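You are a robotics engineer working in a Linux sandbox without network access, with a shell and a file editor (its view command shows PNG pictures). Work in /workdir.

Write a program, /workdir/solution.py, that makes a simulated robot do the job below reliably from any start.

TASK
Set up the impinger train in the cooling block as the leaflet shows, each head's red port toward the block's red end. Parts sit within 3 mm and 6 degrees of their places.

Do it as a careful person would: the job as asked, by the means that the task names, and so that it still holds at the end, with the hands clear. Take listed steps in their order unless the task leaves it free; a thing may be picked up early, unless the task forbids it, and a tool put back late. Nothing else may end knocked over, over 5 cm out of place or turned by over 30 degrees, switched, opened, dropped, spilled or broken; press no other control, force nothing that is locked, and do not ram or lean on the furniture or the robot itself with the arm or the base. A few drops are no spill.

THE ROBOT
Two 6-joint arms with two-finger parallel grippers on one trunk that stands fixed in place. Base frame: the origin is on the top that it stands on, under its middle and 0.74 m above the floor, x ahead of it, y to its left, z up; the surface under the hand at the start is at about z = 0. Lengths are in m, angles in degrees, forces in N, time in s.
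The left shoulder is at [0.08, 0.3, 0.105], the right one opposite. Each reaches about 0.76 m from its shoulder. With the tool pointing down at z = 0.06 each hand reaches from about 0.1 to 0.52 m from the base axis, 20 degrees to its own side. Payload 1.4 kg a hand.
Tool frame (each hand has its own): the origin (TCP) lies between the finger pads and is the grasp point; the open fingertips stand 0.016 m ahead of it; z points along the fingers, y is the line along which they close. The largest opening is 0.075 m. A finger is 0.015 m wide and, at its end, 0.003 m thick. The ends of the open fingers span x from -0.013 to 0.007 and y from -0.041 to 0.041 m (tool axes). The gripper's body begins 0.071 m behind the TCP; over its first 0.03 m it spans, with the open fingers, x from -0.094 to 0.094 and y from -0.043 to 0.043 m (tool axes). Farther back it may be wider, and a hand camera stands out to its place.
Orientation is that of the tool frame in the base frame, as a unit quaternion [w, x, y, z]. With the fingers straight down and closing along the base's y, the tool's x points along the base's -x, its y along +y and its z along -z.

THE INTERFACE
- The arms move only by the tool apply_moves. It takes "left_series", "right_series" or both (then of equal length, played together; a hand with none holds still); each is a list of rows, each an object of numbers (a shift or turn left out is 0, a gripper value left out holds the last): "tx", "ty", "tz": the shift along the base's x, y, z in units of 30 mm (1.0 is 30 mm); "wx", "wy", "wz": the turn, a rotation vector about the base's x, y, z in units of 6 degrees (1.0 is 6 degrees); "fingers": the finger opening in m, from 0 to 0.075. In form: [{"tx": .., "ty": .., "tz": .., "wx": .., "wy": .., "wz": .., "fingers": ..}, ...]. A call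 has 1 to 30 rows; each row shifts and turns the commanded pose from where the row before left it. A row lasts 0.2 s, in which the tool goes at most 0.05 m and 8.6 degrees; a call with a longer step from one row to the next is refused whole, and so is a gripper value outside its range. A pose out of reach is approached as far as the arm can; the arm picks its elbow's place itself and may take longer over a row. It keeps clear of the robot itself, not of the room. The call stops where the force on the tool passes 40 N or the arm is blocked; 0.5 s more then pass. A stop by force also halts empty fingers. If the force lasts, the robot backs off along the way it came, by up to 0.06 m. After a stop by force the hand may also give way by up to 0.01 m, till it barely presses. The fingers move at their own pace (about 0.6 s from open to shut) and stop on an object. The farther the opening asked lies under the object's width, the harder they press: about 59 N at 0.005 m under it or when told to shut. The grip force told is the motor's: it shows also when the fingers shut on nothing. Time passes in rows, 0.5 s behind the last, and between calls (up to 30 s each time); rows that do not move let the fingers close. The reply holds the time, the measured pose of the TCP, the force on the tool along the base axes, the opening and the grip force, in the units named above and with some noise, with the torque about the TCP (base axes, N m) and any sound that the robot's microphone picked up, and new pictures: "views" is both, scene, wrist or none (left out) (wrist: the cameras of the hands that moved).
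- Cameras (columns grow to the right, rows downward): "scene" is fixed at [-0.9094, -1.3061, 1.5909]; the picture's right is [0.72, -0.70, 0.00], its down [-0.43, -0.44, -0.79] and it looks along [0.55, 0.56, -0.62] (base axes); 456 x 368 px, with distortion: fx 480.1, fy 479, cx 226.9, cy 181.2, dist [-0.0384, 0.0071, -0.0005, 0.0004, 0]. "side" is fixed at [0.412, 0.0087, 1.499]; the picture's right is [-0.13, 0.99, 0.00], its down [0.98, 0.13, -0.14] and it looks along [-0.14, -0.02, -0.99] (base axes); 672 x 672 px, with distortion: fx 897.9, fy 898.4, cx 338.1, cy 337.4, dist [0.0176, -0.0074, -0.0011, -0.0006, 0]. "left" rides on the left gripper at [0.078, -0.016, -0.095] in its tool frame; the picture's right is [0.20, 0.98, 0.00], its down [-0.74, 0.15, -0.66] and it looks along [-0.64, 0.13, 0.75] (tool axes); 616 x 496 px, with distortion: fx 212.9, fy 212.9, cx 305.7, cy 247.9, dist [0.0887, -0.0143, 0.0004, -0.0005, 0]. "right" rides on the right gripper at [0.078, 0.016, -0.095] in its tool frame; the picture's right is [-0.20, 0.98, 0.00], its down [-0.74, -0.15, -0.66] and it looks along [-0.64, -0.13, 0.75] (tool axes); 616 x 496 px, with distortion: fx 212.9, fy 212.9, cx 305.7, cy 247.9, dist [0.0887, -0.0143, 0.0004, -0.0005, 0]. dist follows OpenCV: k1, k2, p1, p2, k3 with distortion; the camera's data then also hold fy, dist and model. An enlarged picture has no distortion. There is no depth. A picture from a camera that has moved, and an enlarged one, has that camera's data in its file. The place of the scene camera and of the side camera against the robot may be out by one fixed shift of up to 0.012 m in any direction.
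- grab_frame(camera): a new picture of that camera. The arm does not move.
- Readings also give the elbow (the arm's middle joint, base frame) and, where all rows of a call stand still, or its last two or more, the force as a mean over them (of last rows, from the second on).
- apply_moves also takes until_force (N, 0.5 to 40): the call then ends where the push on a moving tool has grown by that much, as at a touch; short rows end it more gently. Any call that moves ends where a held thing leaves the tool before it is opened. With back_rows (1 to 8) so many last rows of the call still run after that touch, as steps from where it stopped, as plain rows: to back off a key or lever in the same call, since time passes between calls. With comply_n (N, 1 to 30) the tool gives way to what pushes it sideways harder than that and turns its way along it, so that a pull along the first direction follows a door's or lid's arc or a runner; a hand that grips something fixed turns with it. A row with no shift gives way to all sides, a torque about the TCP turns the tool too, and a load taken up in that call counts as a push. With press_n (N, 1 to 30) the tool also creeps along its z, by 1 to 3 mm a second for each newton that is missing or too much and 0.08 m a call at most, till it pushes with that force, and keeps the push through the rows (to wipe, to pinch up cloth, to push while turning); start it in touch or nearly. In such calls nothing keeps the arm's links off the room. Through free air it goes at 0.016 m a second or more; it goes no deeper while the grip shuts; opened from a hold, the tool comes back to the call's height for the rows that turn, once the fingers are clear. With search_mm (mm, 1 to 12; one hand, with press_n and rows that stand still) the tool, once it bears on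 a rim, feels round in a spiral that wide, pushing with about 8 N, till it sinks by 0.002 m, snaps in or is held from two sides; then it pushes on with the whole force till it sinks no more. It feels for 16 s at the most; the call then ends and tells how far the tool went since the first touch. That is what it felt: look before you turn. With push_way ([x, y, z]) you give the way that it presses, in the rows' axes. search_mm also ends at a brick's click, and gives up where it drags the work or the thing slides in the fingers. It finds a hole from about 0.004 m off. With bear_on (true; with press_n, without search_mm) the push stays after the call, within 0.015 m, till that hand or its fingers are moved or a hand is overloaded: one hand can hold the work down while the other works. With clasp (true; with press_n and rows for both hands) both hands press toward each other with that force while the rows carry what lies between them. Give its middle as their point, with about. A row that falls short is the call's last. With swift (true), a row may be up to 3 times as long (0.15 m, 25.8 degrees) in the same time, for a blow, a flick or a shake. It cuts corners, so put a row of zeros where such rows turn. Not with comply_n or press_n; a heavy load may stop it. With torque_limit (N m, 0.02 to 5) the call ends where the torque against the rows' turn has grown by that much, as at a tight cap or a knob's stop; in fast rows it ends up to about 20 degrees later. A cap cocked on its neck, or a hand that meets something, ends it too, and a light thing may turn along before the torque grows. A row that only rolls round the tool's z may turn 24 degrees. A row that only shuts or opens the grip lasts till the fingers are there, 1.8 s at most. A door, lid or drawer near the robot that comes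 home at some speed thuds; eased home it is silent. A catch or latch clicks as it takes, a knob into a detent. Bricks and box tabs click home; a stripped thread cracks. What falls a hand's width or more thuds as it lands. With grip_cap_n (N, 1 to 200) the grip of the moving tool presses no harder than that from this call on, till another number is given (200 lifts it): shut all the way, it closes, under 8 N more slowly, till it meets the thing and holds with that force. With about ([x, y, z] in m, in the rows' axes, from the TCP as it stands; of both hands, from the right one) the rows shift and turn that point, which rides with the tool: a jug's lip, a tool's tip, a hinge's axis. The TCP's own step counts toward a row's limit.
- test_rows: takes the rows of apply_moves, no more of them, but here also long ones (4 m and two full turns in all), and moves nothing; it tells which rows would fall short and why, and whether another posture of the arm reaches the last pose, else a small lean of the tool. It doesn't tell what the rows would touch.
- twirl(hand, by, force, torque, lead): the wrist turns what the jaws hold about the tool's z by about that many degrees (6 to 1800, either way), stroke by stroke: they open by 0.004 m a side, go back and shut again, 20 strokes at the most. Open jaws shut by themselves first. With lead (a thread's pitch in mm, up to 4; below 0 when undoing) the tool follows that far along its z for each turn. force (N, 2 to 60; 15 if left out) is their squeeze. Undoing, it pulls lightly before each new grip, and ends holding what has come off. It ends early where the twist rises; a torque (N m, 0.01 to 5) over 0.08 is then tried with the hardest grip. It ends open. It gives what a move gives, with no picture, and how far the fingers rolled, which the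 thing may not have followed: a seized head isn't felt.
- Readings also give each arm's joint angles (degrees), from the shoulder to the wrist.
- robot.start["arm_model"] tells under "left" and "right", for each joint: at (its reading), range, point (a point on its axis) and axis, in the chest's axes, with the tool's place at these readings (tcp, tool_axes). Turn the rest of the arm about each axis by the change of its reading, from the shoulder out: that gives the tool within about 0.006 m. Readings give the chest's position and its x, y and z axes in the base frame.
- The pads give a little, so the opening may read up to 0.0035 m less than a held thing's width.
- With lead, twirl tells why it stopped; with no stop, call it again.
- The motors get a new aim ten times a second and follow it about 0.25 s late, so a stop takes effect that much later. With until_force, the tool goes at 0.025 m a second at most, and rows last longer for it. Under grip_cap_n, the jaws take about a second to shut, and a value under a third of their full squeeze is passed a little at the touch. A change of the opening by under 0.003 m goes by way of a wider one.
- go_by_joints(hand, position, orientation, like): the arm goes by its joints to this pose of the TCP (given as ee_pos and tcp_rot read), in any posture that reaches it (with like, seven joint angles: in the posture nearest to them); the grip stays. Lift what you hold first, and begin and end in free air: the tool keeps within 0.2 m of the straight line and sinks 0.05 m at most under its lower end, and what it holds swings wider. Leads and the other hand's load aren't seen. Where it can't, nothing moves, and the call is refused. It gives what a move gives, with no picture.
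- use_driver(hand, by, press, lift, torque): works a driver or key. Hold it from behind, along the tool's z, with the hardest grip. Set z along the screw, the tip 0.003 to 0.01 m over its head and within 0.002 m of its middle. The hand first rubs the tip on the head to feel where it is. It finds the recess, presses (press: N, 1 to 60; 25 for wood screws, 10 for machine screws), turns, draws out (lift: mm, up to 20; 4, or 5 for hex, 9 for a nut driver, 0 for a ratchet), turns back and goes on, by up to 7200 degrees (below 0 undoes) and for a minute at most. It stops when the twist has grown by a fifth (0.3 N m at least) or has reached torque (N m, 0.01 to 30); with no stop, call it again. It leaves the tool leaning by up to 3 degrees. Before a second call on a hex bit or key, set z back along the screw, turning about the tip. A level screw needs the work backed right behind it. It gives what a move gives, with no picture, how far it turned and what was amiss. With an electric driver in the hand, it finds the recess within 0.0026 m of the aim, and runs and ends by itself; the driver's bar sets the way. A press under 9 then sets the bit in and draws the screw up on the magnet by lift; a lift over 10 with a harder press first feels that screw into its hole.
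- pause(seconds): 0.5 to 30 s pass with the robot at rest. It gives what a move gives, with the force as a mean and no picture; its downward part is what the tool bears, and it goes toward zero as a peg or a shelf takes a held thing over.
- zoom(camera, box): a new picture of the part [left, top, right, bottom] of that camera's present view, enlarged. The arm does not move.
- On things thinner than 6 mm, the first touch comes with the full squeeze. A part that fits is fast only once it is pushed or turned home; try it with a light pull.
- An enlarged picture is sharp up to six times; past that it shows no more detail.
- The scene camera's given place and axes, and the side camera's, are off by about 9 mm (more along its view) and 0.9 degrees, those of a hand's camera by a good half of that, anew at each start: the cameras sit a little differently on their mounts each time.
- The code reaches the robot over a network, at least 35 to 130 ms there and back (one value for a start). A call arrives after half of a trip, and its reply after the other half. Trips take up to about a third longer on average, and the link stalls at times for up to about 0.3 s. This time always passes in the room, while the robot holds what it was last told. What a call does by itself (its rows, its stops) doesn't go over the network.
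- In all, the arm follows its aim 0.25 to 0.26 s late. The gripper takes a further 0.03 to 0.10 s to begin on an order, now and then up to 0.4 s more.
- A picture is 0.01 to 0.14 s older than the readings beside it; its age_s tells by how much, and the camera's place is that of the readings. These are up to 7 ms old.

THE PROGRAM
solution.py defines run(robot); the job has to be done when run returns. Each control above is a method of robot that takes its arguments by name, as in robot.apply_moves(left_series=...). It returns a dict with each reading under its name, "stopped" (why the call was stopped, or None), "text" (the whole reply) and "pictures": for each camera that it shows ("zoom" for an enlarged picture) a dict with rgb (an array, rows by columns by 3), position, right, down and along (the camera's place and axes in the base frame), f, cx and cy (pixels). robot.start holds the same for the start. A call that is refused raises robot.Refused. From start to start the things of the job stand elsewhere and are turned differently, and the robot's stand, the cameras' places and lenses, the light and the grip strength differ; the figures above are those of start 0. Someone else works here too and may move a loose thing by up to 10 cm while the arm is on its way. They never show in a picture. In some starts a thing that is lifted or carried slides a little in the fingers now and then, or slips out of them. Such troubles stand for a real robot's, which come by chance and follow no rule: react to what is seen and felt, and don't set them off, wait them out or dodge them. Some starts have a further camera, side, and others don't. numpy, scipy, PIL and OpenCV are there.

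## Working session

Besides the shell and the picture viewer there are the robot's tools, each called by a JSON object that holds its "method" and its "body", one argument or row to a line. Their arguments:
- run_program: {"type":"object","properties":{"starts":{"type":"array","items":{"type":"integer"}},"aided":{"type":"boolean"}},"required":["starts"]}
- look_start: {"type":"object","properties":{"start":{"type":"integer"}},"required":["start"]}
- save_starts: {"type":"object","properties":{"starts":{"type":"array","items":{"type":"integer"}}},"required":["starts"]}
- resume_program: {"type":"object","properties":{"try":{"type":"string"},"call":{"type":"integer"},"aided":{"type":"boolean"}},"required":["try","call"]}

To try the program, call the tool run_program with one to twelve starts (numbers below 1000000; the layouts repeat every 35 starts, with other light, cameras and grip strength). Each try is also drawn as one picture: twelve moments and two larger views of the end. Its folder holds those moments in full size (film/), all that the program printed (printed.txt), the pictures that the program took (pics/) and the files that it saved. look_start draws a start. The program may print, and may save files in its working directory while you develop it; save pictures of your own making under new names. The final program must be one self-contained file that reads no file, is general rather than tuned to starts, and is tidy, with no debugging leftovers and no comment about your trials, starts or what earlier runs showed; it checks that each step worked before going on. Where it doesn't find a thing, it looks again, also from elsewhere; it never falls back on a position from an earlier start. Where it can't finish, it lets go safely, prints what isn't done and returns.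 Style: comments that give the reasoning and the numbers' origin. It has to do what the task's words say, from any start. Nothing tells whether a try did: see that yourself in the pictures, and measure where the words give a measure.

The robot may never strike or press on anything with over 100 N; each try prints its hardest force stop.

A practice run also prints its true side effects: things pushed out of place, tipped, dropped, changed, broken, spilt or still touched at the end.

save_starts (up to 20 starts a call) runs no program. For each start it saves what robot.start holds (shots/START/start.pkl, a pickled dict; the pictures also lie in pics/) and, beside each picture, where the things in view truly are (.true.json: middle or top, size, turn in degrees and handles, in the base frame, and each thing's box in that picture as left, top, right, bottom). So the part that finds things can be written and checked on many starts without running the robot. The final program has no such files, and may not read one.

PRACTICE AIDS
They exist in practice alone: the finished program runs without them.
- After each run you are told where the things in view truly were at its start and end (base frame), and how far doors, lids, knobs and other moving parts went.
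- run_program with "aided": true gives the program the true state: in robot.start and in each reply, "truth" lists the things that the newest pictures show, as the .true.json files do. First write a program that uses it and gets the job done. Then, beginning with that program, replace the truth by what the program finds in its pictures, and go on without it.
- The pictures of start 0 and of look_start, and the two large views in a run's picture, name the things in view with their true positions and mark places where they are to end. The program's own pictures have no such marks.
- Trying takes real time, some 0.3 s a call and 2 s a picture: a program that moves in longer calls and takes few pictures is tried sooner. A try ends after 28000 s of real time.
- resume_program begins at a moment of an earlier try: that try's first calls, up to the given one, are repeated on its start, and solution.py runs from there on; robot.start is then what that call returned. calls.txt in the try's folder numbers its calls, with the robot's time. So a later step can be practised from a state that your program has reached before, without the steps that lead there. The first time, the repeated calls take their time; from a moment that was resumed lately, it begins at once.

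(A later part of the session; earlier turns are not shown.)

```bash
cd /workdir; wc -l src/*; cat src/30_things.py
```

```text
   184 src/10_geom.py
   240 src/20_shape.py
   214 src/30_things.py
    69 src/35_body.py
   211 src/40_fit.py
   170 src/45_search.py
   178 src/50_arm.py
   141 src/55_room.py
   422 src/60_bench.py
   306 src/70_plan.py
   445 src/80_job.py
  2580 total


# ---------------------------------------------------------------------------
# The kit. Sizes (mm) are measured from enlarged pictures of its parts.
# ---------------------------------------------------------------------------

WELLS = (105, 35, -35, -105)  # along the block, from its red end
WELL_FLOOR, BOTTLE_TALL = 6, 105
HEAD_SEAT = 21  # from a head's top face to the underside of its flange
PORT, PORT_DEEP = 10.5, 12  # a port's distance from the head's axis, and its depth
LEG = 35 - PORT  # a bridge reaches from one head's port to the next one's


def block_shape():
    """Origin under its middle, x toward the red end."""
    shape = Shape(3).box([0, 0, 20], [300, 60, 40], ANY).box([0, 0, 3], [344, 24, 6])
    for x in WELLS:
        shape.ring([x, 0, 40], 17.8, ANY)
    shape.dabs([[140, 0, 40]], RED).dabs([[-140, 0, 40]], BLUE)
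    return shape.stripe([140, 0, 40], [0, 26, 0], [-6, 0, 0], RED).stripe([-140, 0, 40], [0, 26, 0], [-6, 0, 0], BLUE)


def stand_shape():
    shape = Shape(4).box([0, 0, 3], [240, 72, 6], SLATE).box([0, 0, 94], [240, 46, 4], SLATE)
    for x in (-118, 118):
        shape.box([x, 0, 49], [4, 46, 86], SLATE)
    for x in (-87, -29, 29, 87):
        shape.ring([x, 0, 96], 13, SLATE, inside=False)
    return shape.dabs([[x, y, 96] for y in (0, -16, 16) for x in (58, -58, 0, 110, -110)], SLATE)


def rack_shape():
    """The dark bar with holes for the small fittings."""
    shape = Shape(4).box([0, 0, 10], [330, 44, 20], DARK)
    return shape.dabs([[x, y, 20] for y in (-12, 12) for x in (75, -75, 0, 155, -155)], DARK)


def leaflet_shape():
    """An A3 board that leans back by 28 degrees on its prop. Origin in the middle of its foot."""
    lean = axis_rot(1, 28 * DEG)
    shape = Shape(6).box(lean @ [2, 0, 148.5] + [0, 0, 3], [4, 420, 297], WHITE, lean)
    shape.box([125, 0, 45], [136, 340, 90]).box([40, 0, 18], [36, 340, 36])
    return shape.dabs([lean @ [0, y, z] for z in (30, 150, 280) for y in (100, -100, 195, -195)], WHITE)


def bottle_shape(colour):
    """Origin in the middle of its bottom."""
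    shape = Shape(2).turned(0, 42, 15.8, 16, ANY, "low").turned(42, 94, 16.1, 16.1, ANY)
    shape.turned(94, BOTTLE_TALL, 16, 16, ANY, "high").ring(EZ * (BOTTLE_TALL - 0.25), 12.9, ANY)
    shape.ring(EZ * 42, 16.1, colour, None, inside=False).ring(EZ * 94, 16.1, colour, None)
    return shape.dabs([EZ * z for z in (68, 56, 80, 48, 87)], colour, skin=16.2)


def head_shape():
    """Origin in the middle of its top face, x toward the red port."""
    shape = Shape().box([0, 0, -8.5], [42, 21, 17], PALE).turned(-HEAD_SEAT, -17, 18, 18, PALE, "low high")
    shape.turned(-28.3, -HEAD_SEAT, 12.6, 12.6, PALE).turned(-32, -28.3, 10.5, 12.6, PALE, "low")
    shape.turned(-98.5, -32, 2.9, 2.9, PALE).turned(-107, -98.5, 1.1, 2.9, PALE, "low")
    shape.dabs([EZ * z for z in (-70, -24, -95, -45, -82, -57)], WHITE).dabs([EY * 8, -EY * 8], WHITE, EZ)
    for x, colour in ((PORT, PINK), (-PORT, SKY)):
        shape.ring([x, 0, 0], 9.5, colour).ring([x, 0, 0], 5.85, colour, inside=False)
        shape.dabs([[x + 7.7 * np.cos(a), 7.7 * np.sin(a), 0] for a in np.arange(6) * np.pi / 3], colour, EZ)
        for side in (1, -1):
            shape.stripe([x, side * 10.5, -12.6], [-side * 8, 0, 0], [0, 0, 0.5], colour)
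    return shape


def bridge_shape():
    """Origin between the ends of its legs."""
    shape = Shape(1).box([0, 0, 40], [24, 13, 13], GREEN, rounded=1)
    bend = np.linspace(0, np.pi / 2, 5)
    for side in (1, -1):
        run = [[side * LEG, 0, 1.5]] + [[side * (LEG - 11 + 11 * np.cos(a)), 0, 29 + 11 * np.sin(a)] for a in bend]
        shape.cone([side * LEG, 0, 0], run[0], 3, 4, ANY).ring([side * LEG, 0, 0], 3, ANY, -EZ, 0.67)
        for a, b in zip(run, run[1:]):
            shape.cone(a, b, 4, 4, ANY)
    return shape.dabs([[x, 0, 40] for x in (0, -8, 8)], GREEN)


def spigot(colour):
    return Shape(1).turned(0, 1.6, 2.8, 4, colour, "low").turned(1.6, PORT_DEEP, 4, 4, colour)


def nozzle_shape():
    shape = spigot(RED).turned(PORT_DEEP, 29, 7.5, 7.5, RED, "low").turned(29, 42.5, 7.5, 11, RED, "high")
    return shape.dabs([EZ * z for z in (24, 33, 15, 7)], RED)


def nipple_shape():
    shape = spigot(SKY).turned(PORT_DEEP, 25, 8, 8, SKY, "low high")
    shape.turned(25, 37, 3.9, 3.9, SKY).turned(37, 42, 3.9, 2.85, SKY, "high")
    return shape.dabs([EZ * z for z in (19, 27, 13, 7, 35)], BLUE)


def turns(step, upto=360):
    return axis_rot(2, np.arange(0, upto, step) * DEG)


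def attitudes(step, tilts=(0,), rolls=(0,), upto=360):
    """Rotations: rolled about the own axis, tipped over by a tilt, and turned on the bench in steps (degrees)."""
    return np.concatenate([turns(step, upto) @ axis_rot(0, tilt * DEG) @ axis_rot(2, roll * DEG)
                           for tilt in tilts for roll in rolls])


def finger_back(z):
    """A finger is a wedge: its front is straight at x = 6.5 mm, and this is its back."""
    return np.interp(z, [-52, -46, -36, -20, 0, 16], [-94, -70, -53, -37, -19, -5.5])


FINGER_FACE = np.array([[x, 0, z] for z in np.arange(17.5, -50, -2) for x in np.arange(8, finger_back(z) - 3, -2)]) * MM


def grips(centre, closing, width, leans, depths, cost=0.0):
    """Grips that close along one line of a part: (tool pose in the part's frame, width, cost) each.

    The tool leans round that line; at lean 0 it points down the part. A depth
    is how far (mm) ahead of the TCP, toward the fingertips, the line lies.
    """
    closing = unit(closing)
    ahead = -EZ if abs(closing[2]) < 0.5 else EY
    upright = np.c_[np.cross(closing, ahead), closing, ahead]
    return [(pose(upright @ axis_rot(1, -lean * DEG), np.multiply(centre, MM)) @ pose(position=-EZ * depth * MM),
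             width * MM, cost + (depth / 10) ** 2) for lean in leans for depth in depths]


class Kind:
    """One sort of thing: its shape, the turns that leave it the same, how it may rest and how it may be held."""

    def __init__(self, name, shape, alike, rests, holds=(), steady=(), fine=6, crisp=0.65, twins=(), patch_widths=(1, 1)):
        self.name, self.shape, self.alike = name, shape.done(), pose(alike)
        self.rests, self.steady = self.on_bench(rests), self.on_bench(steady)
        holds = [hold for hold in holds if self.pads_bear(*hold[:2])]
        self.grips, self.widths, self.grip_costs = (np.array([hold[k] for hold in holds]) for k in range(3))
        if holds:  # a camera that looks along a held part cannot tell how it leans
            self.grip_costs += 1.5 * ramp(norm(unit(self.grips[:, :3] @ [0.078, 0, -0.095, 1] - self.shape.middle)[:, :2]), 0.45, 0.15)
        self.fine = fine * MM  # the step in which pictures are searched for it
        self.crisp = crisp  # the share of its edges that a picture usually shows
        self.colour, self.patch_widths = int(self.shape.paint[0, 7]), patch_widths
        self.twins = [pose(), *twins]  # poses that are easily taken for each other

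    def pads_bear(self, tool, width):
        """Whether nothing wider than the place of the grip comes between the fingers, or within 1.5 mm of that."""
        aside = EY * (width / 2 + 0.6 * MM)
        return self.shape.distance(apply(tool, np.r_[FINGER_FACE + aside, FINGER_FACE - aside])).min() > 0

    def on_bench(self, groups):
        rotations = np.concatenate([np.zeros((0, 3, 3)), *groups])
        return pose(rotations, -(rotations @ self.shape.corners.T)[:, 2].min(1)[:, None] * EZ)


class Step:
    """One step of the leaflet. The train is the block followed by the parts that are set up so far."""

    def __init__(self, kind, mouths, sunk, enters, clears):
        self.kind = kind
        self.mouths = [(k, np.multiply(place, MM)) for k, place in mouths]  # which member of the train, and where on it
        self.sunk = sunk * MM  # how far the seated part's origin is under the mouth
        self.enters, self.clears = enters * MM, clears * MM  # heights over the seat where the close fit begins, and where it is out

    def hosts(self, train):
        return [train[k] for k, _ in self.mouths]

    def openings(self, train):
        return np.array([apply(train[k].pose, place) for k, place in self.mouths])

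    def seat(self, train):
        """The part's pose when seated: upright like the block, and along it or along its two mouths."""
        mouths, axes = self.openings(train), train[0].pose[:3, :3]
        along = (mouths[0] - mouths[-1]) @ axes + 1e-9 * EX
        return pose(axes @ axis_rot(2, np.arctan2(along[1], along[0])), mouths.mean(0) - axes[:, 2] * self.sunk)


def end_for_end(middle):
    return pose(axis_rot(0, np.pi), EZ * 2 * middle * MM)


ROUND, TWOFOLD, ONE_WAY = turns(15), turns(180), turns(360)
LEANS, ALL_ROUND = range(-90, 91, 15), range(-180, 180, 15)

BLOCK = Kind("cooling block", block_shape(), ONE_WAY, [turns(3)], fine=5, twins=pose(TWOFOLD[1:]))
STAND = Kind("head stand", stand_shape(), TWOFOLD, [turns(3, 180)])
RACK = Kind("fittings rack", rack_shape(), TWOFOLD, [turns(2.5, 180)])
LEAFLET = Kind("leaflet", leaflet_shape(), ONE_WAY, [axis_rot(2, np.arange(-45, 46, 3) * DEG)], fine=10)
BLUE_BOTTLE, YELLOW_BOTTLE, ORANGE_BOTTLE = BOTTLES = [
    Kind(name + " bottle", bottle_shape(colour), ROUND, [attitudes(360), attitudes(8, [90])],
         grips([0, 0, 90], EY, 32, LEANS, [2, 7]), [attitudes(360)], fine=2, crisp=0.75, twins=[end_for_end(67.5)])
    for name, colour in (("blue", BLUE), ("yellow", YELLOW), ("orange", ORANGE))]
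# A head lies on its flange, alone or with its tip or its top edge down, or it leans on something.
HEAD = Kind("head", head_shape(), ONE_WAY,
            [attitudes(8, [77, 90, 104, 117, 132], [-30, 0, 30, 90]), attitudes(15, [180], upto=180)],
            [hold for side in (1, -1) for hold in grips([0, 0, -8.5], EX * side, 42, ALL_ROUND, [4, 9])
             + grips([0, 0, -6], EY * side, 21, LEANS, [9], 0.3) + grips([0, 0, -19], EY * side, 36, ALL_ROUND, [8], 0.8)
             + grips([0, 0, -16], EZ * side, 32, ALL_ROUND, [20.5], -0.5)]
            + [hold for turn in ROUND for hold in grips([0, 0, -29.5], turn[0], 25.2, [90, 105, 120, -90, -105, -120], [10], 1.5)]
            + [hold for turn in ROUND for z, depth in ((-43, 9), (-54, 10), (-66, 10), (-79, 11), (-92, 12))
               for hold in grips([0, 0, z], turn[0], 6, [*range(-150, -29, 15), *range(30, 151, 15)], [depth], -z / 60 - 0.3)],
            [attitudes(30, [90], [0, 180])], fine=2.5, crisp=0.83, twins=pose(turns(30)[1:]), patch_widths=(10 * MM, 45 * MM))
BRIDGE = Kind("bridge", bridge_shape(), TWOFOLD, [attitudes(8, [0, 180], upto=180), attitudes(8, [20, 86])],
              grips([0, 0, 40], EY, 13, LEANS, [4, 9, 13]) + grips([0, 0, 24], EX, 2 * LEG + 8, LEANS, [12, 14.5], 1)
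              + [hold for side in (1, -1) for hold in grips([0, 0, 40], EZ * side, 13, range(-30, 31, 15), [11.5], 1)],
              [attitudes(30, upto=180), attitudes(30, [86])], fine=1.8, crisp=0.62)
NOZZLE = Kind("nozzle", nozzle_shape(), ROUND, [attitudes(360, [0, 180]), attitudes(10, [83])],
              grips([0, 0, 19], EY, 15, ALL_ROUND, [8, 11, 13]) + grips([0, 0, 42], EY, 22, ALL_ROUND, [6, 10], 0.8),
              [attitudes(360), attitudes(30, [83])], fine=1.5, crisp=0.7)
NIPPLE = Kind("nipple", nipple_shape(), ROUND, [attitudes(360), attitudes(10, [90])],
              grips([0, 0, 18.5], EY, 16, ALL_ROUND, [7, 10, 13]) + grips([0, 0, 35.5], EY, 7.8, LEANS, [12], -0.3),
              [attitudes(360), attitudes(30, [90])], fine=1.5,
              twins=[end_for_end(18.5)])
# The leaflet's steps in their order: bottles from the red end, heads, bridges, inlet and outlet.
STEPS = ([Step(kind, [(0, [x, 0, 40])], 40 - WELL_FLOOR, 34, 34) for kind, x in zip([BLUE_BOTTLE, *BOTTLES], WELLS)]
         + [Step(HEAD, [(k, [0, 0, BOTTLE_TALL])], -HEAD_SEAT, 11, 86) for k in (1, 2, 3, 4)]
         + [Step(BRIDGE, [(k, [-PORT, 0, 0]), (k + 1, [PORT, 0, 0])], *[PORT_DEEP] * 3) for k in (5, 6, 7)]
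         + [Step(NOZZLE, [(5, [PORT, 0, 0])], *[PORT_DEEP] * 3), Step(NIPPLE, [(8, [-PORT, 0, 0])], *[PORT_DEEP] * 3)])
PARTS = [step.kind for step in STEPS]
```

```bash
cd /workdir; cat src/70_plan.py
```

```text
# ---------------------------------------------------------------------------
# Choosing grips
# ---------------------------------------------------------------------------

PLAY, LEAST_PLAY = 5 * MM, 3 * MM  # between a part and each finger, before taking it and after leaving it
HOVER = 14 * MM  # over a mouth, before the part has been measured against it
# Where no plain grip has room, the hand may come a little shallower, to one side or askew; the part gives way to it.
SKEWS = np.array([pose(position=[-x * MM, 0, -z * MM]) @ about_pads(axis_rot(0, a * DEG) @ axis_rot(1, b * DEG))
                  for x, z, a, b in itertools.product((0, 3), (0, 3), (0, 15, -15), (0, 7.5))])
SKEW_COSTS = np.array([*map(sum, itertools.product((0, 1.2), (0, 1.2), (0, 1.2, 1.2), (0, 0.1)))])
Hold = collections.namedtuple("Hold", "cost arm place tool width opening way_out")


def straight_up(height):
    return np.outer(np.linspace(min(height, 36 * MM) / 3, height, 4), [0, 0, 1, 0])[None]


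def ways_out(room, body, choosy):
    """Ways (four points each, see Chain.moved) on which a loose part can be lifted: the freest few, or all that will do."""
    if clearance(placed(body.pose, body.shape.balls), room.obstacles).min() < -7 * MM:  # it sticks in a hole
        return straight_up(60 * MM)
    around_it = turns(30)[:, None, :, 0] * np.array([[0], [30], [60], [90]]) + EZ * np.array([[12], [18], [30], [60]])
    ways = np.r_[straight_up(60 * MM)[..., :3], around_it * MM]
    ways = ways if choosy else np.r_[ways, ways[:, [0, 1, 1, 1]]]
    now, room = room.for_load(body.kind, body.pose), room.for_load(body.kind, shifted(body.pose, ways))
    worth = np.minimum(room, 12 * MM).sum(1) + 8 * MM * (np.arange(len(ways)) == 0)
    worth -= (room.min(1) < min(now - 1.5 * MM, 0)) | (room[:, -1] < 3 * MM)
    ways = np.dstack([ways, np.clip(room / (3 * body.shape.radius), 0, 12 * DEG)])  # a lean may use two thirds of the room
    return ways[np.argsort(-worth)[:min((worth > worth.max() - 4 * MM).sum(), 3) if choosy else (worth > worth.max() - 0.5).sum()]]


@functools.cache
def skew_costs(kind):
    """What each skew adds to the cost of each grip. The open fingers must pass the part, and the pads still meet it."""
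    tools, costs = kind.grips @ SKEWS[:, None], np.tile(SKEW_COSTS[:, None], len(kind.grips))
    for at in list(np.ndindex(costs.shape))[len(kind.grips):]:
        aside = EY * (kind.widths[at[1]] / 2 + PLAY - 2.5 * MM)
        passes = kind.shape.distance(apply(tools[at], np.r_[FINGER_FACE[::7] + aside, FINGER_FACE[::7] - aside])).min() > 0
        costs[at] += 0 if passes else np.inf
    return costs


def sees_mouth(arm, tools, mouth):
    """Whether a mouth is within the picture of the hand's camera, which ends 46 degrees above its middle."""
    local = inverse(tools @ arm.mount) @ np.r_[mouth, 1]
    return -local[..., 1] < 0.9 * local[..., 2]


class Holds:
    """The costs of all grips of one arm on a part, for each of the poses that count as one place.

    They start as lower bounds; the costly check for obstacles is made only for those in the running.
    """

    def __init__(self, room, places, tools, costs, widths, play, ways, spoilt):
        self.room, self.places, self.tools, self.widths, self.play, self.ways = room, places, tools, widths, play, ways
        sight = unit((self.tools @ room.arm.mount)[..., :3, 3] - self.tools[..., :3, 3])
        self.base = costs + 0.8 * ramp(sight[..., 2], 0.45, -0.3)  # the camera should look down on the work
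        for tool, blame in spoilt:
            self.base += blame * np.exp(-norm(self.tools[..., :3, 3] - tool[:3, 3]) / 0.02
                                        - np.sum((self.tools - tool)[..., :3, :3] ** 2, (-1, -2)) / 0.3)
        self.cost = self.base + self.strain(room.arm.chain.solve(self.tools)[1])
        self.way = np.full(self.cost.shape, -1)  # which way out is best, once checked

    def add(self, cost):
        self.base, self.cost = self.base + cost, self.cost + cost

    @staticmethod
    def strain(reach):
        return np.where(reach > 3 * DEG, ramp(reach, 18 * DEG, 3 * DEG) ** 2, np.inf)

    @classmethod
    def hindrance(cls, room, tools, openings):
        """A cost for having the hand at these poses, which grows toward the joints' ends and near obstacles."""
        q, reach = room.arm.chain.solve(tools)
        cost = cls.strain(reach)
        can = np.isfinite(cost)
        if can.any():
            things, bench = room.for_arm(q[can], np.broadcast_to(openings, can.shape)[can])
            cost[can] += np.where((things > 1 * MM) & (bench > 0.5 * MM),
                                  2 * ramp(things, 9 * MM, 1 * MM) ** 2 + ramp(bench, 5 * MM, 0.5 * MM) ** 2, np.inf)
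        return cost

    def check(self, grips):
        """Check the best few unchecked entries of these grips: at the part, backing off from it, and lifting it."""
        rows = np.argsort(self.cost[:, grips], axis=0, kind="stable")[:3]
        rows, columns = rows.ravel(), np.tile(grips, len(rows))
        new = (self.way[rows, columns] < 0) & np.isfinite(self.cost[rows, columns])
        at = rows[new], columns[new]
        tools, widths = self.tools[at], self.widths[at[1]]
        cost, way = self.hindrance(self.room, tools, widths + 2 * self.play), np.zeros(len(tools), int)
        for share in (1, 0.45):
            on = np.isfinite(cost)
            back = self.room.arm.chain.backed(tools[on], share * BACK_OFF)
            cost[on] = np.maximum(cost[on], self.hindrance(self.room, back, widths[on] + 2 * self.play))
        on = np.isfinite(cost)
        out = self.hindrance(self.room, self.room.arm.chain.moved(tools[on, None, None], self.ways), widths[on, None, None]).max(2)
        cost[on], way[on] = np.maximum(cost[on], out.min(1)), out.argmin(1)
        self.cost[at], self.way[at] = self.base[at] + cost, way

    def hold(self, grip, cost):
        """The best entry of a grip, or None while that is unchecked."""
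        row = self.cost[:, grip].argmin()
        if self.way[row, grip] < 0:
            return None
        return Hold(cost, self.room.arm, self.places[row], self.tools[row, grip], self.widths[grip],
                    self.widths[grip] + 2 * self.play, self.ways[self.way[row, grip]])


def least_costs(grip_costs, *places):
    return grip_costs + sum(holds.cost.min(0) for holds in places)


def cheapest(grip_costs, *places):
    """The Hold at the first of some places whose grip serves best at all of them, or None."""
    for _ in range(400):
        total = least_costs(grip_costs, *places)
        grips = np.argsort(total)[:min(10, np.isfinite(total).sum())]
        if not len(grips):
            break
        unchecked = [holds for holds in places if not holds.hold(grips[0], 0)]
        if not unchecked:
            return places[0].hold(grips[0], total[grips[0]])
        unchecked[0].check(grips)
    return None


def best_of(holds):
    return min(filter(None, holds), key=lambda hold: hold.cost, default=None)


class Planner:
    """Finds grips that serve both where a part lies and where it is to go."""

    def __init__(self, bench):
        self.bench, self.train = bench, [bench.block]
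        self.spoilt, self.meant_for = [], {}  # tool poses that have failed; the spot that a part was taken for

    def loose(self):
        return [thing for thing in self.bench.things if thing.kind in PARTS and thing not in self.train]

    def foreseen(self, step):
        """The train as it will be when that step is due."""
        train = list(self.train)
        for earlier in STEPS[len(train) - 1:STEPS.index(step)]:
            train.append(Body(earlier.kind, earlier.seat(train)))
        return train

    def last_step_of(self, body):
        return [step for step in STEPS if step.kind is body.kind][-1]

    def socket_of(self, body):
        """The step in whose mouth the body stands, well or badly, or None."""
        train = self.foreseen(STEPS[-1])
        for step in STEPS:
            if step.kind is body.kind and body.pose[2, 2] > 0.9:
                off = body.pose[:3, 3] - step.seat(train)[:3, 3]
                if norm(off[:2]) < 10 * MM and -8 * MM < off[2] < step.clears:
                    return step
        return None

    def in_the_way(self, step, *due):
        """The loose parts that lie in the place of this step's part, or over it."""
        seat = step.seat(self.train)
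        there = placed(shifted(seat, np.linspace(0 * EZ, step.clears * EZ, 4)), step.kind.shape.balls)
        return [body for body in self.loose() if body not in due and clearance(there, [body]).min() < 0]

    def holds(self, room, body, places, ways, costs=0.0, held=False, play=LEAST_PLAY):
        arm = room.arm
        grips, widths = (arm.grip[None], np.array([arm.width])) if held else (body.kind.grips, body.kind.widths)
        return Holds(room, places, places[:, None] @ grips, np.reshape(costs, (-1, 1)), widths, play, ways, self.spoilt)

    def where_it_lies(self, body, things=None):
        """The Holds of each arm on a loose part."""
        kind, step = body.kind, self.socket_of(body)
        rooms = [self.bench.room(arm, self.bench.others(body) if things is None else things) for arm in self.bench.arms]

        def holds(count):
            places = np.repeat(body.pose @ kind.alike, count, 0)
            grips = np.tile(kind.grips @ SKEWS[:count, None], (len(kind.alike), 1, 1, 1))
            costs = np.tile(skew_costs(kind)[:count], (len(kind.alike), 1))
            return [Holds(room, places, places[:, None] @ grips, costs, kind.widths, PLAY,
                          straight_up(step.clears + HOVER) if step else ways_out(room, body, count == 1), self.spoilt) for room in rooms]

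        plain = holds(1)
        best = best_of(cheapest(kind.grip_costs, of_arm) for of_arm in plain)
        return plain if best and best.cost < 4 else holds(len(SKEWS))

    def where_it_goes(self, arm, body, step, held=False):
        train = self.foreseen(step)
        room = self.bench.room(arm, self.bench.others(body, *self.train) + train)
        seat, variants, costs = step.seat(train), body.kind.alike, 0.0
        if body.kind is HEAD:
            # A head may go in facing the wrong way and be turned afterwards.
            variants, wrong = pose(ROUND), np.abs(wrap(np.arange(len(ROUND)) * 15 * DEG))
            costs = np.where(wrong < 1 * DEG, 0, 0.4 + 0.5 * wrong)
        holds = self.holds(room, body, seat @ variants, straight_up(step.clears + HOVER), costs, held)
        holds.add(0.8 * ~sees_mouth(arm, shifted(holds.tools, holds.ways[0, -1, :3]), step.openings(train)[0]))
        return holds

    def direct(self, body, step):
        """The Hold with which to take a loose part straight to its seat, or None."""
        return best_of(cheapest(body.kind.grip_costs, start, self.where_it_goes(start.room.arm, body, step))
                       for start in self.where_it_lies(body))

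    def askew(self, head):
        """The angle by which a seated head's red port misses the block's red end."""
        return gap(self.train[0].pose, head.pose)[5]

    def twist(self, head):
        """The Hold with which to turn a seated head all or part of the way, or None. Its way out is the angle."""
        wrong, square = self.askew(head), np.isin(np.round(HEAD.widths / MM), (21, 42))
        angles = np.r_[2 * np.pi * np.sign(wrong), wrong * np.array([0, 0.2, 0.35, 0.5, 0.65, 0.8])] - wrong
        left = np.abs(wrap(wrong + angles))
        places = head.pose @ pose(axis_rot(2, angles[:, None] * np.linspace(0, 1, 9)))
        tools, widths, holds = places[:, :, None] @ HEAD.grips[square], HEAD.widths[square], []
        for arm, play in itertools.product(self.bench.arms, (2 * PLAY, PLAY, LEAST_PLAY)):
            room = self.bench.room(arm, self.bench.others(head))
            cost = np.where((arm.chain.solve(tools)[1] > 3 * DEG).all(1), 0, np.inf)
            for poses, more in ((tools[:, ::8], 2 * play), (arm.chain.backed(tools[:, ::8]), 2 * play), (tools, 0)):
                turn, grip = np.nonzero(np.isfinite(cost))
                hindrance = Holds.hindrance(room, poses[turn, :, grip], widths[grip, None] + more)
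                cost[turn, grip] = np.maximum(cost[turn, grip], hindrance.max(1))
            cost += (self.holds(room, head, head.pose[None], None).base[0] + HEAD.grip_costs)[square] + 0.5 * (play < PLAY)
            cost += (np.where(left < 0.1 * DEG, 0, 0.8 + 0.5 * left) + 0.1 * np.abs(angles))[:, None]
            turn, grip = np.unravel_index(cost.argmin(), cost.shape)
            if np.isfinite(cost.min()):
                holds.append(Hold(cost.min(), arm, places[turn, -1], tools[turn, 0, grip], widths[grip],
                                  widths[grip] + 2 * play, angles[turn]))
        return best_of(holds)

    def free_spots(self, body, room=None):
        """Random steady poses on the open bench between the robot and the block; for a held part, those it can reach."""
        rng, kind = self.bench.rng, body.kind
        x, y, _ = self.train[0].middle
        steady = kind.steady
        if abs(body.pose[2, 2]) < 0.5:  # what was found lying may be left as it lay
            steady = np.r_[steady, kind.on_bench([turns(30) @ body.pose[:3, :3]])]
        places = steady[rng.integers(len(steady), size=3000 if room else 600)]
        middles = rng.uniform([0.12, y - 0.4, 0], [x + 0.06, y + 0.4, 0], (len(places), 3))
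        places = shifted(places, middles - (places[:, :3, :3] @ kind.shape.middle) * [1, 1, 0])
        if room:
            places = np.r_[self.meant_for.get(body, places[:0]), places]
            places = places[room.arm.chain.solve(places[:, None] @ kind.alike @ room.arm.grip)[1].max(1) > 3 * DEG][:600]
        feet = [Bulk(arm.balls(arm.q, 0.0)[:Room.FOOT] + [0, 0, 0, 0.08]) for arm in self.bench.arms]
        free = clearance(placed(places, kind.shape.balls), self.bench.others(room and body) + feet).min(1, initial=FAR) >= FAR
        return places[free][:90]

    def by_way_of_bench(self, body, step):
        """The Hold with which to take a part that has to be put down again, or, if held, to put it down; or None."""
        holder = next((arm for arm in self.bench.arms if arm.load is body), None)
        costs, up = body.kind.grip_costs, straight_up(50 * MM)
        rooms = [self.bench.room(arm, self.bench.others(body, *self.train) + self.foreseen(step)) for arm in self.bench.arms]
        ends = [self.where_it_goes(room.arm, body, step) for room in rooms]
        starts = [] if holder else self.where_it_lies(body)
        if not holder and not best_of(cheapest(costs, start) for start in starts):
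            return None
        options = []
        for spot in self.free_spots(body, next((room for room in rooms if room.arm is holder), None)):
            places = spot @ body.kind.alike
            between = [self.holds(room, body, places, up, play=PLAY) for room in rooms]
            first = [(costs, *pair) for pair in zip(starts, between)]
            first += [(np.zeros(1), self.holds(room, body, places, up, held=True)) for room in rooms if room.arm is holder]
            options.append((first, [(costs, *pair) for pair in zip(between, ends)], spot))

        def bound(option):
            # Where no spot leads on to the seat, any other spot is a fresh chance.
            first, second = (min(least_costs(*leg).min() for leg in legs) for legs in option[:2])
            return first + min(second, 12)

        best, good_enough = None, np.inf
        for _ in range(min(len(options), 40)):
            first, second, spot = options.pop(int(np.argmin([bound(option) for option in options])))
            if bound((first, second)) >= good_enough:
                break
            hold = best_of(cheapest(*leg) for leg in first)
            if hold:
                onward = best_of(cheapest(*leg) for leg in second)
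                hold = hold._replace(cost=hold.cost + (onward.cost if onward else 12))
                if not best or hold.cost < best.cost:
                    best, self.meant_for[body] = hold, spot[None]
                good_enough = min(good_enough, best.cost) - 0.15
        return best

    def fetch(self, parts, step):
        """The part to take next for a step and the Hold on it, or None. A detour by the bench counts as 1."""
        found = [(hold.cost, body, hold) for body in parts if (hold := self.direct(body, step))]
        if min([cost for cost, _, _ in found], default=np.inf) > 3:
            found += [(hold.cost + 1, body, hold) for body in parts if (hold := self.by_way_of_bench(body, step))]
        return min(found, key=lambda entry: entry[0])[1:] if found else None

    def will_be_walled_in(self, body):
        """Whether the train will stand in the way of taking this part when its turn comes."""
        fixed = self.bench.others(*self.loose(), *self.train)

        def cost(train):
            hold = best_of(cheapest(body.kind.grip_costs, start) for start in self.where_it_lies(body, fixed + train))
            return hold.cost if hold else np.inf

        return self.train[0].distance(body.corners).min() < 0.15 and cost(self.foreseen(self.last_step_of(body))) > cost(self.train) + 1.2

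    def lies_over_block(self, body):
        over = np.abs(apply(inverse(self.train[0].pose), placed(body.pose, body.shape.balls)[:, :3]))
        return ((over[:, 0] < 0.135) & (over[:, 1] < 0.025)).any()
```

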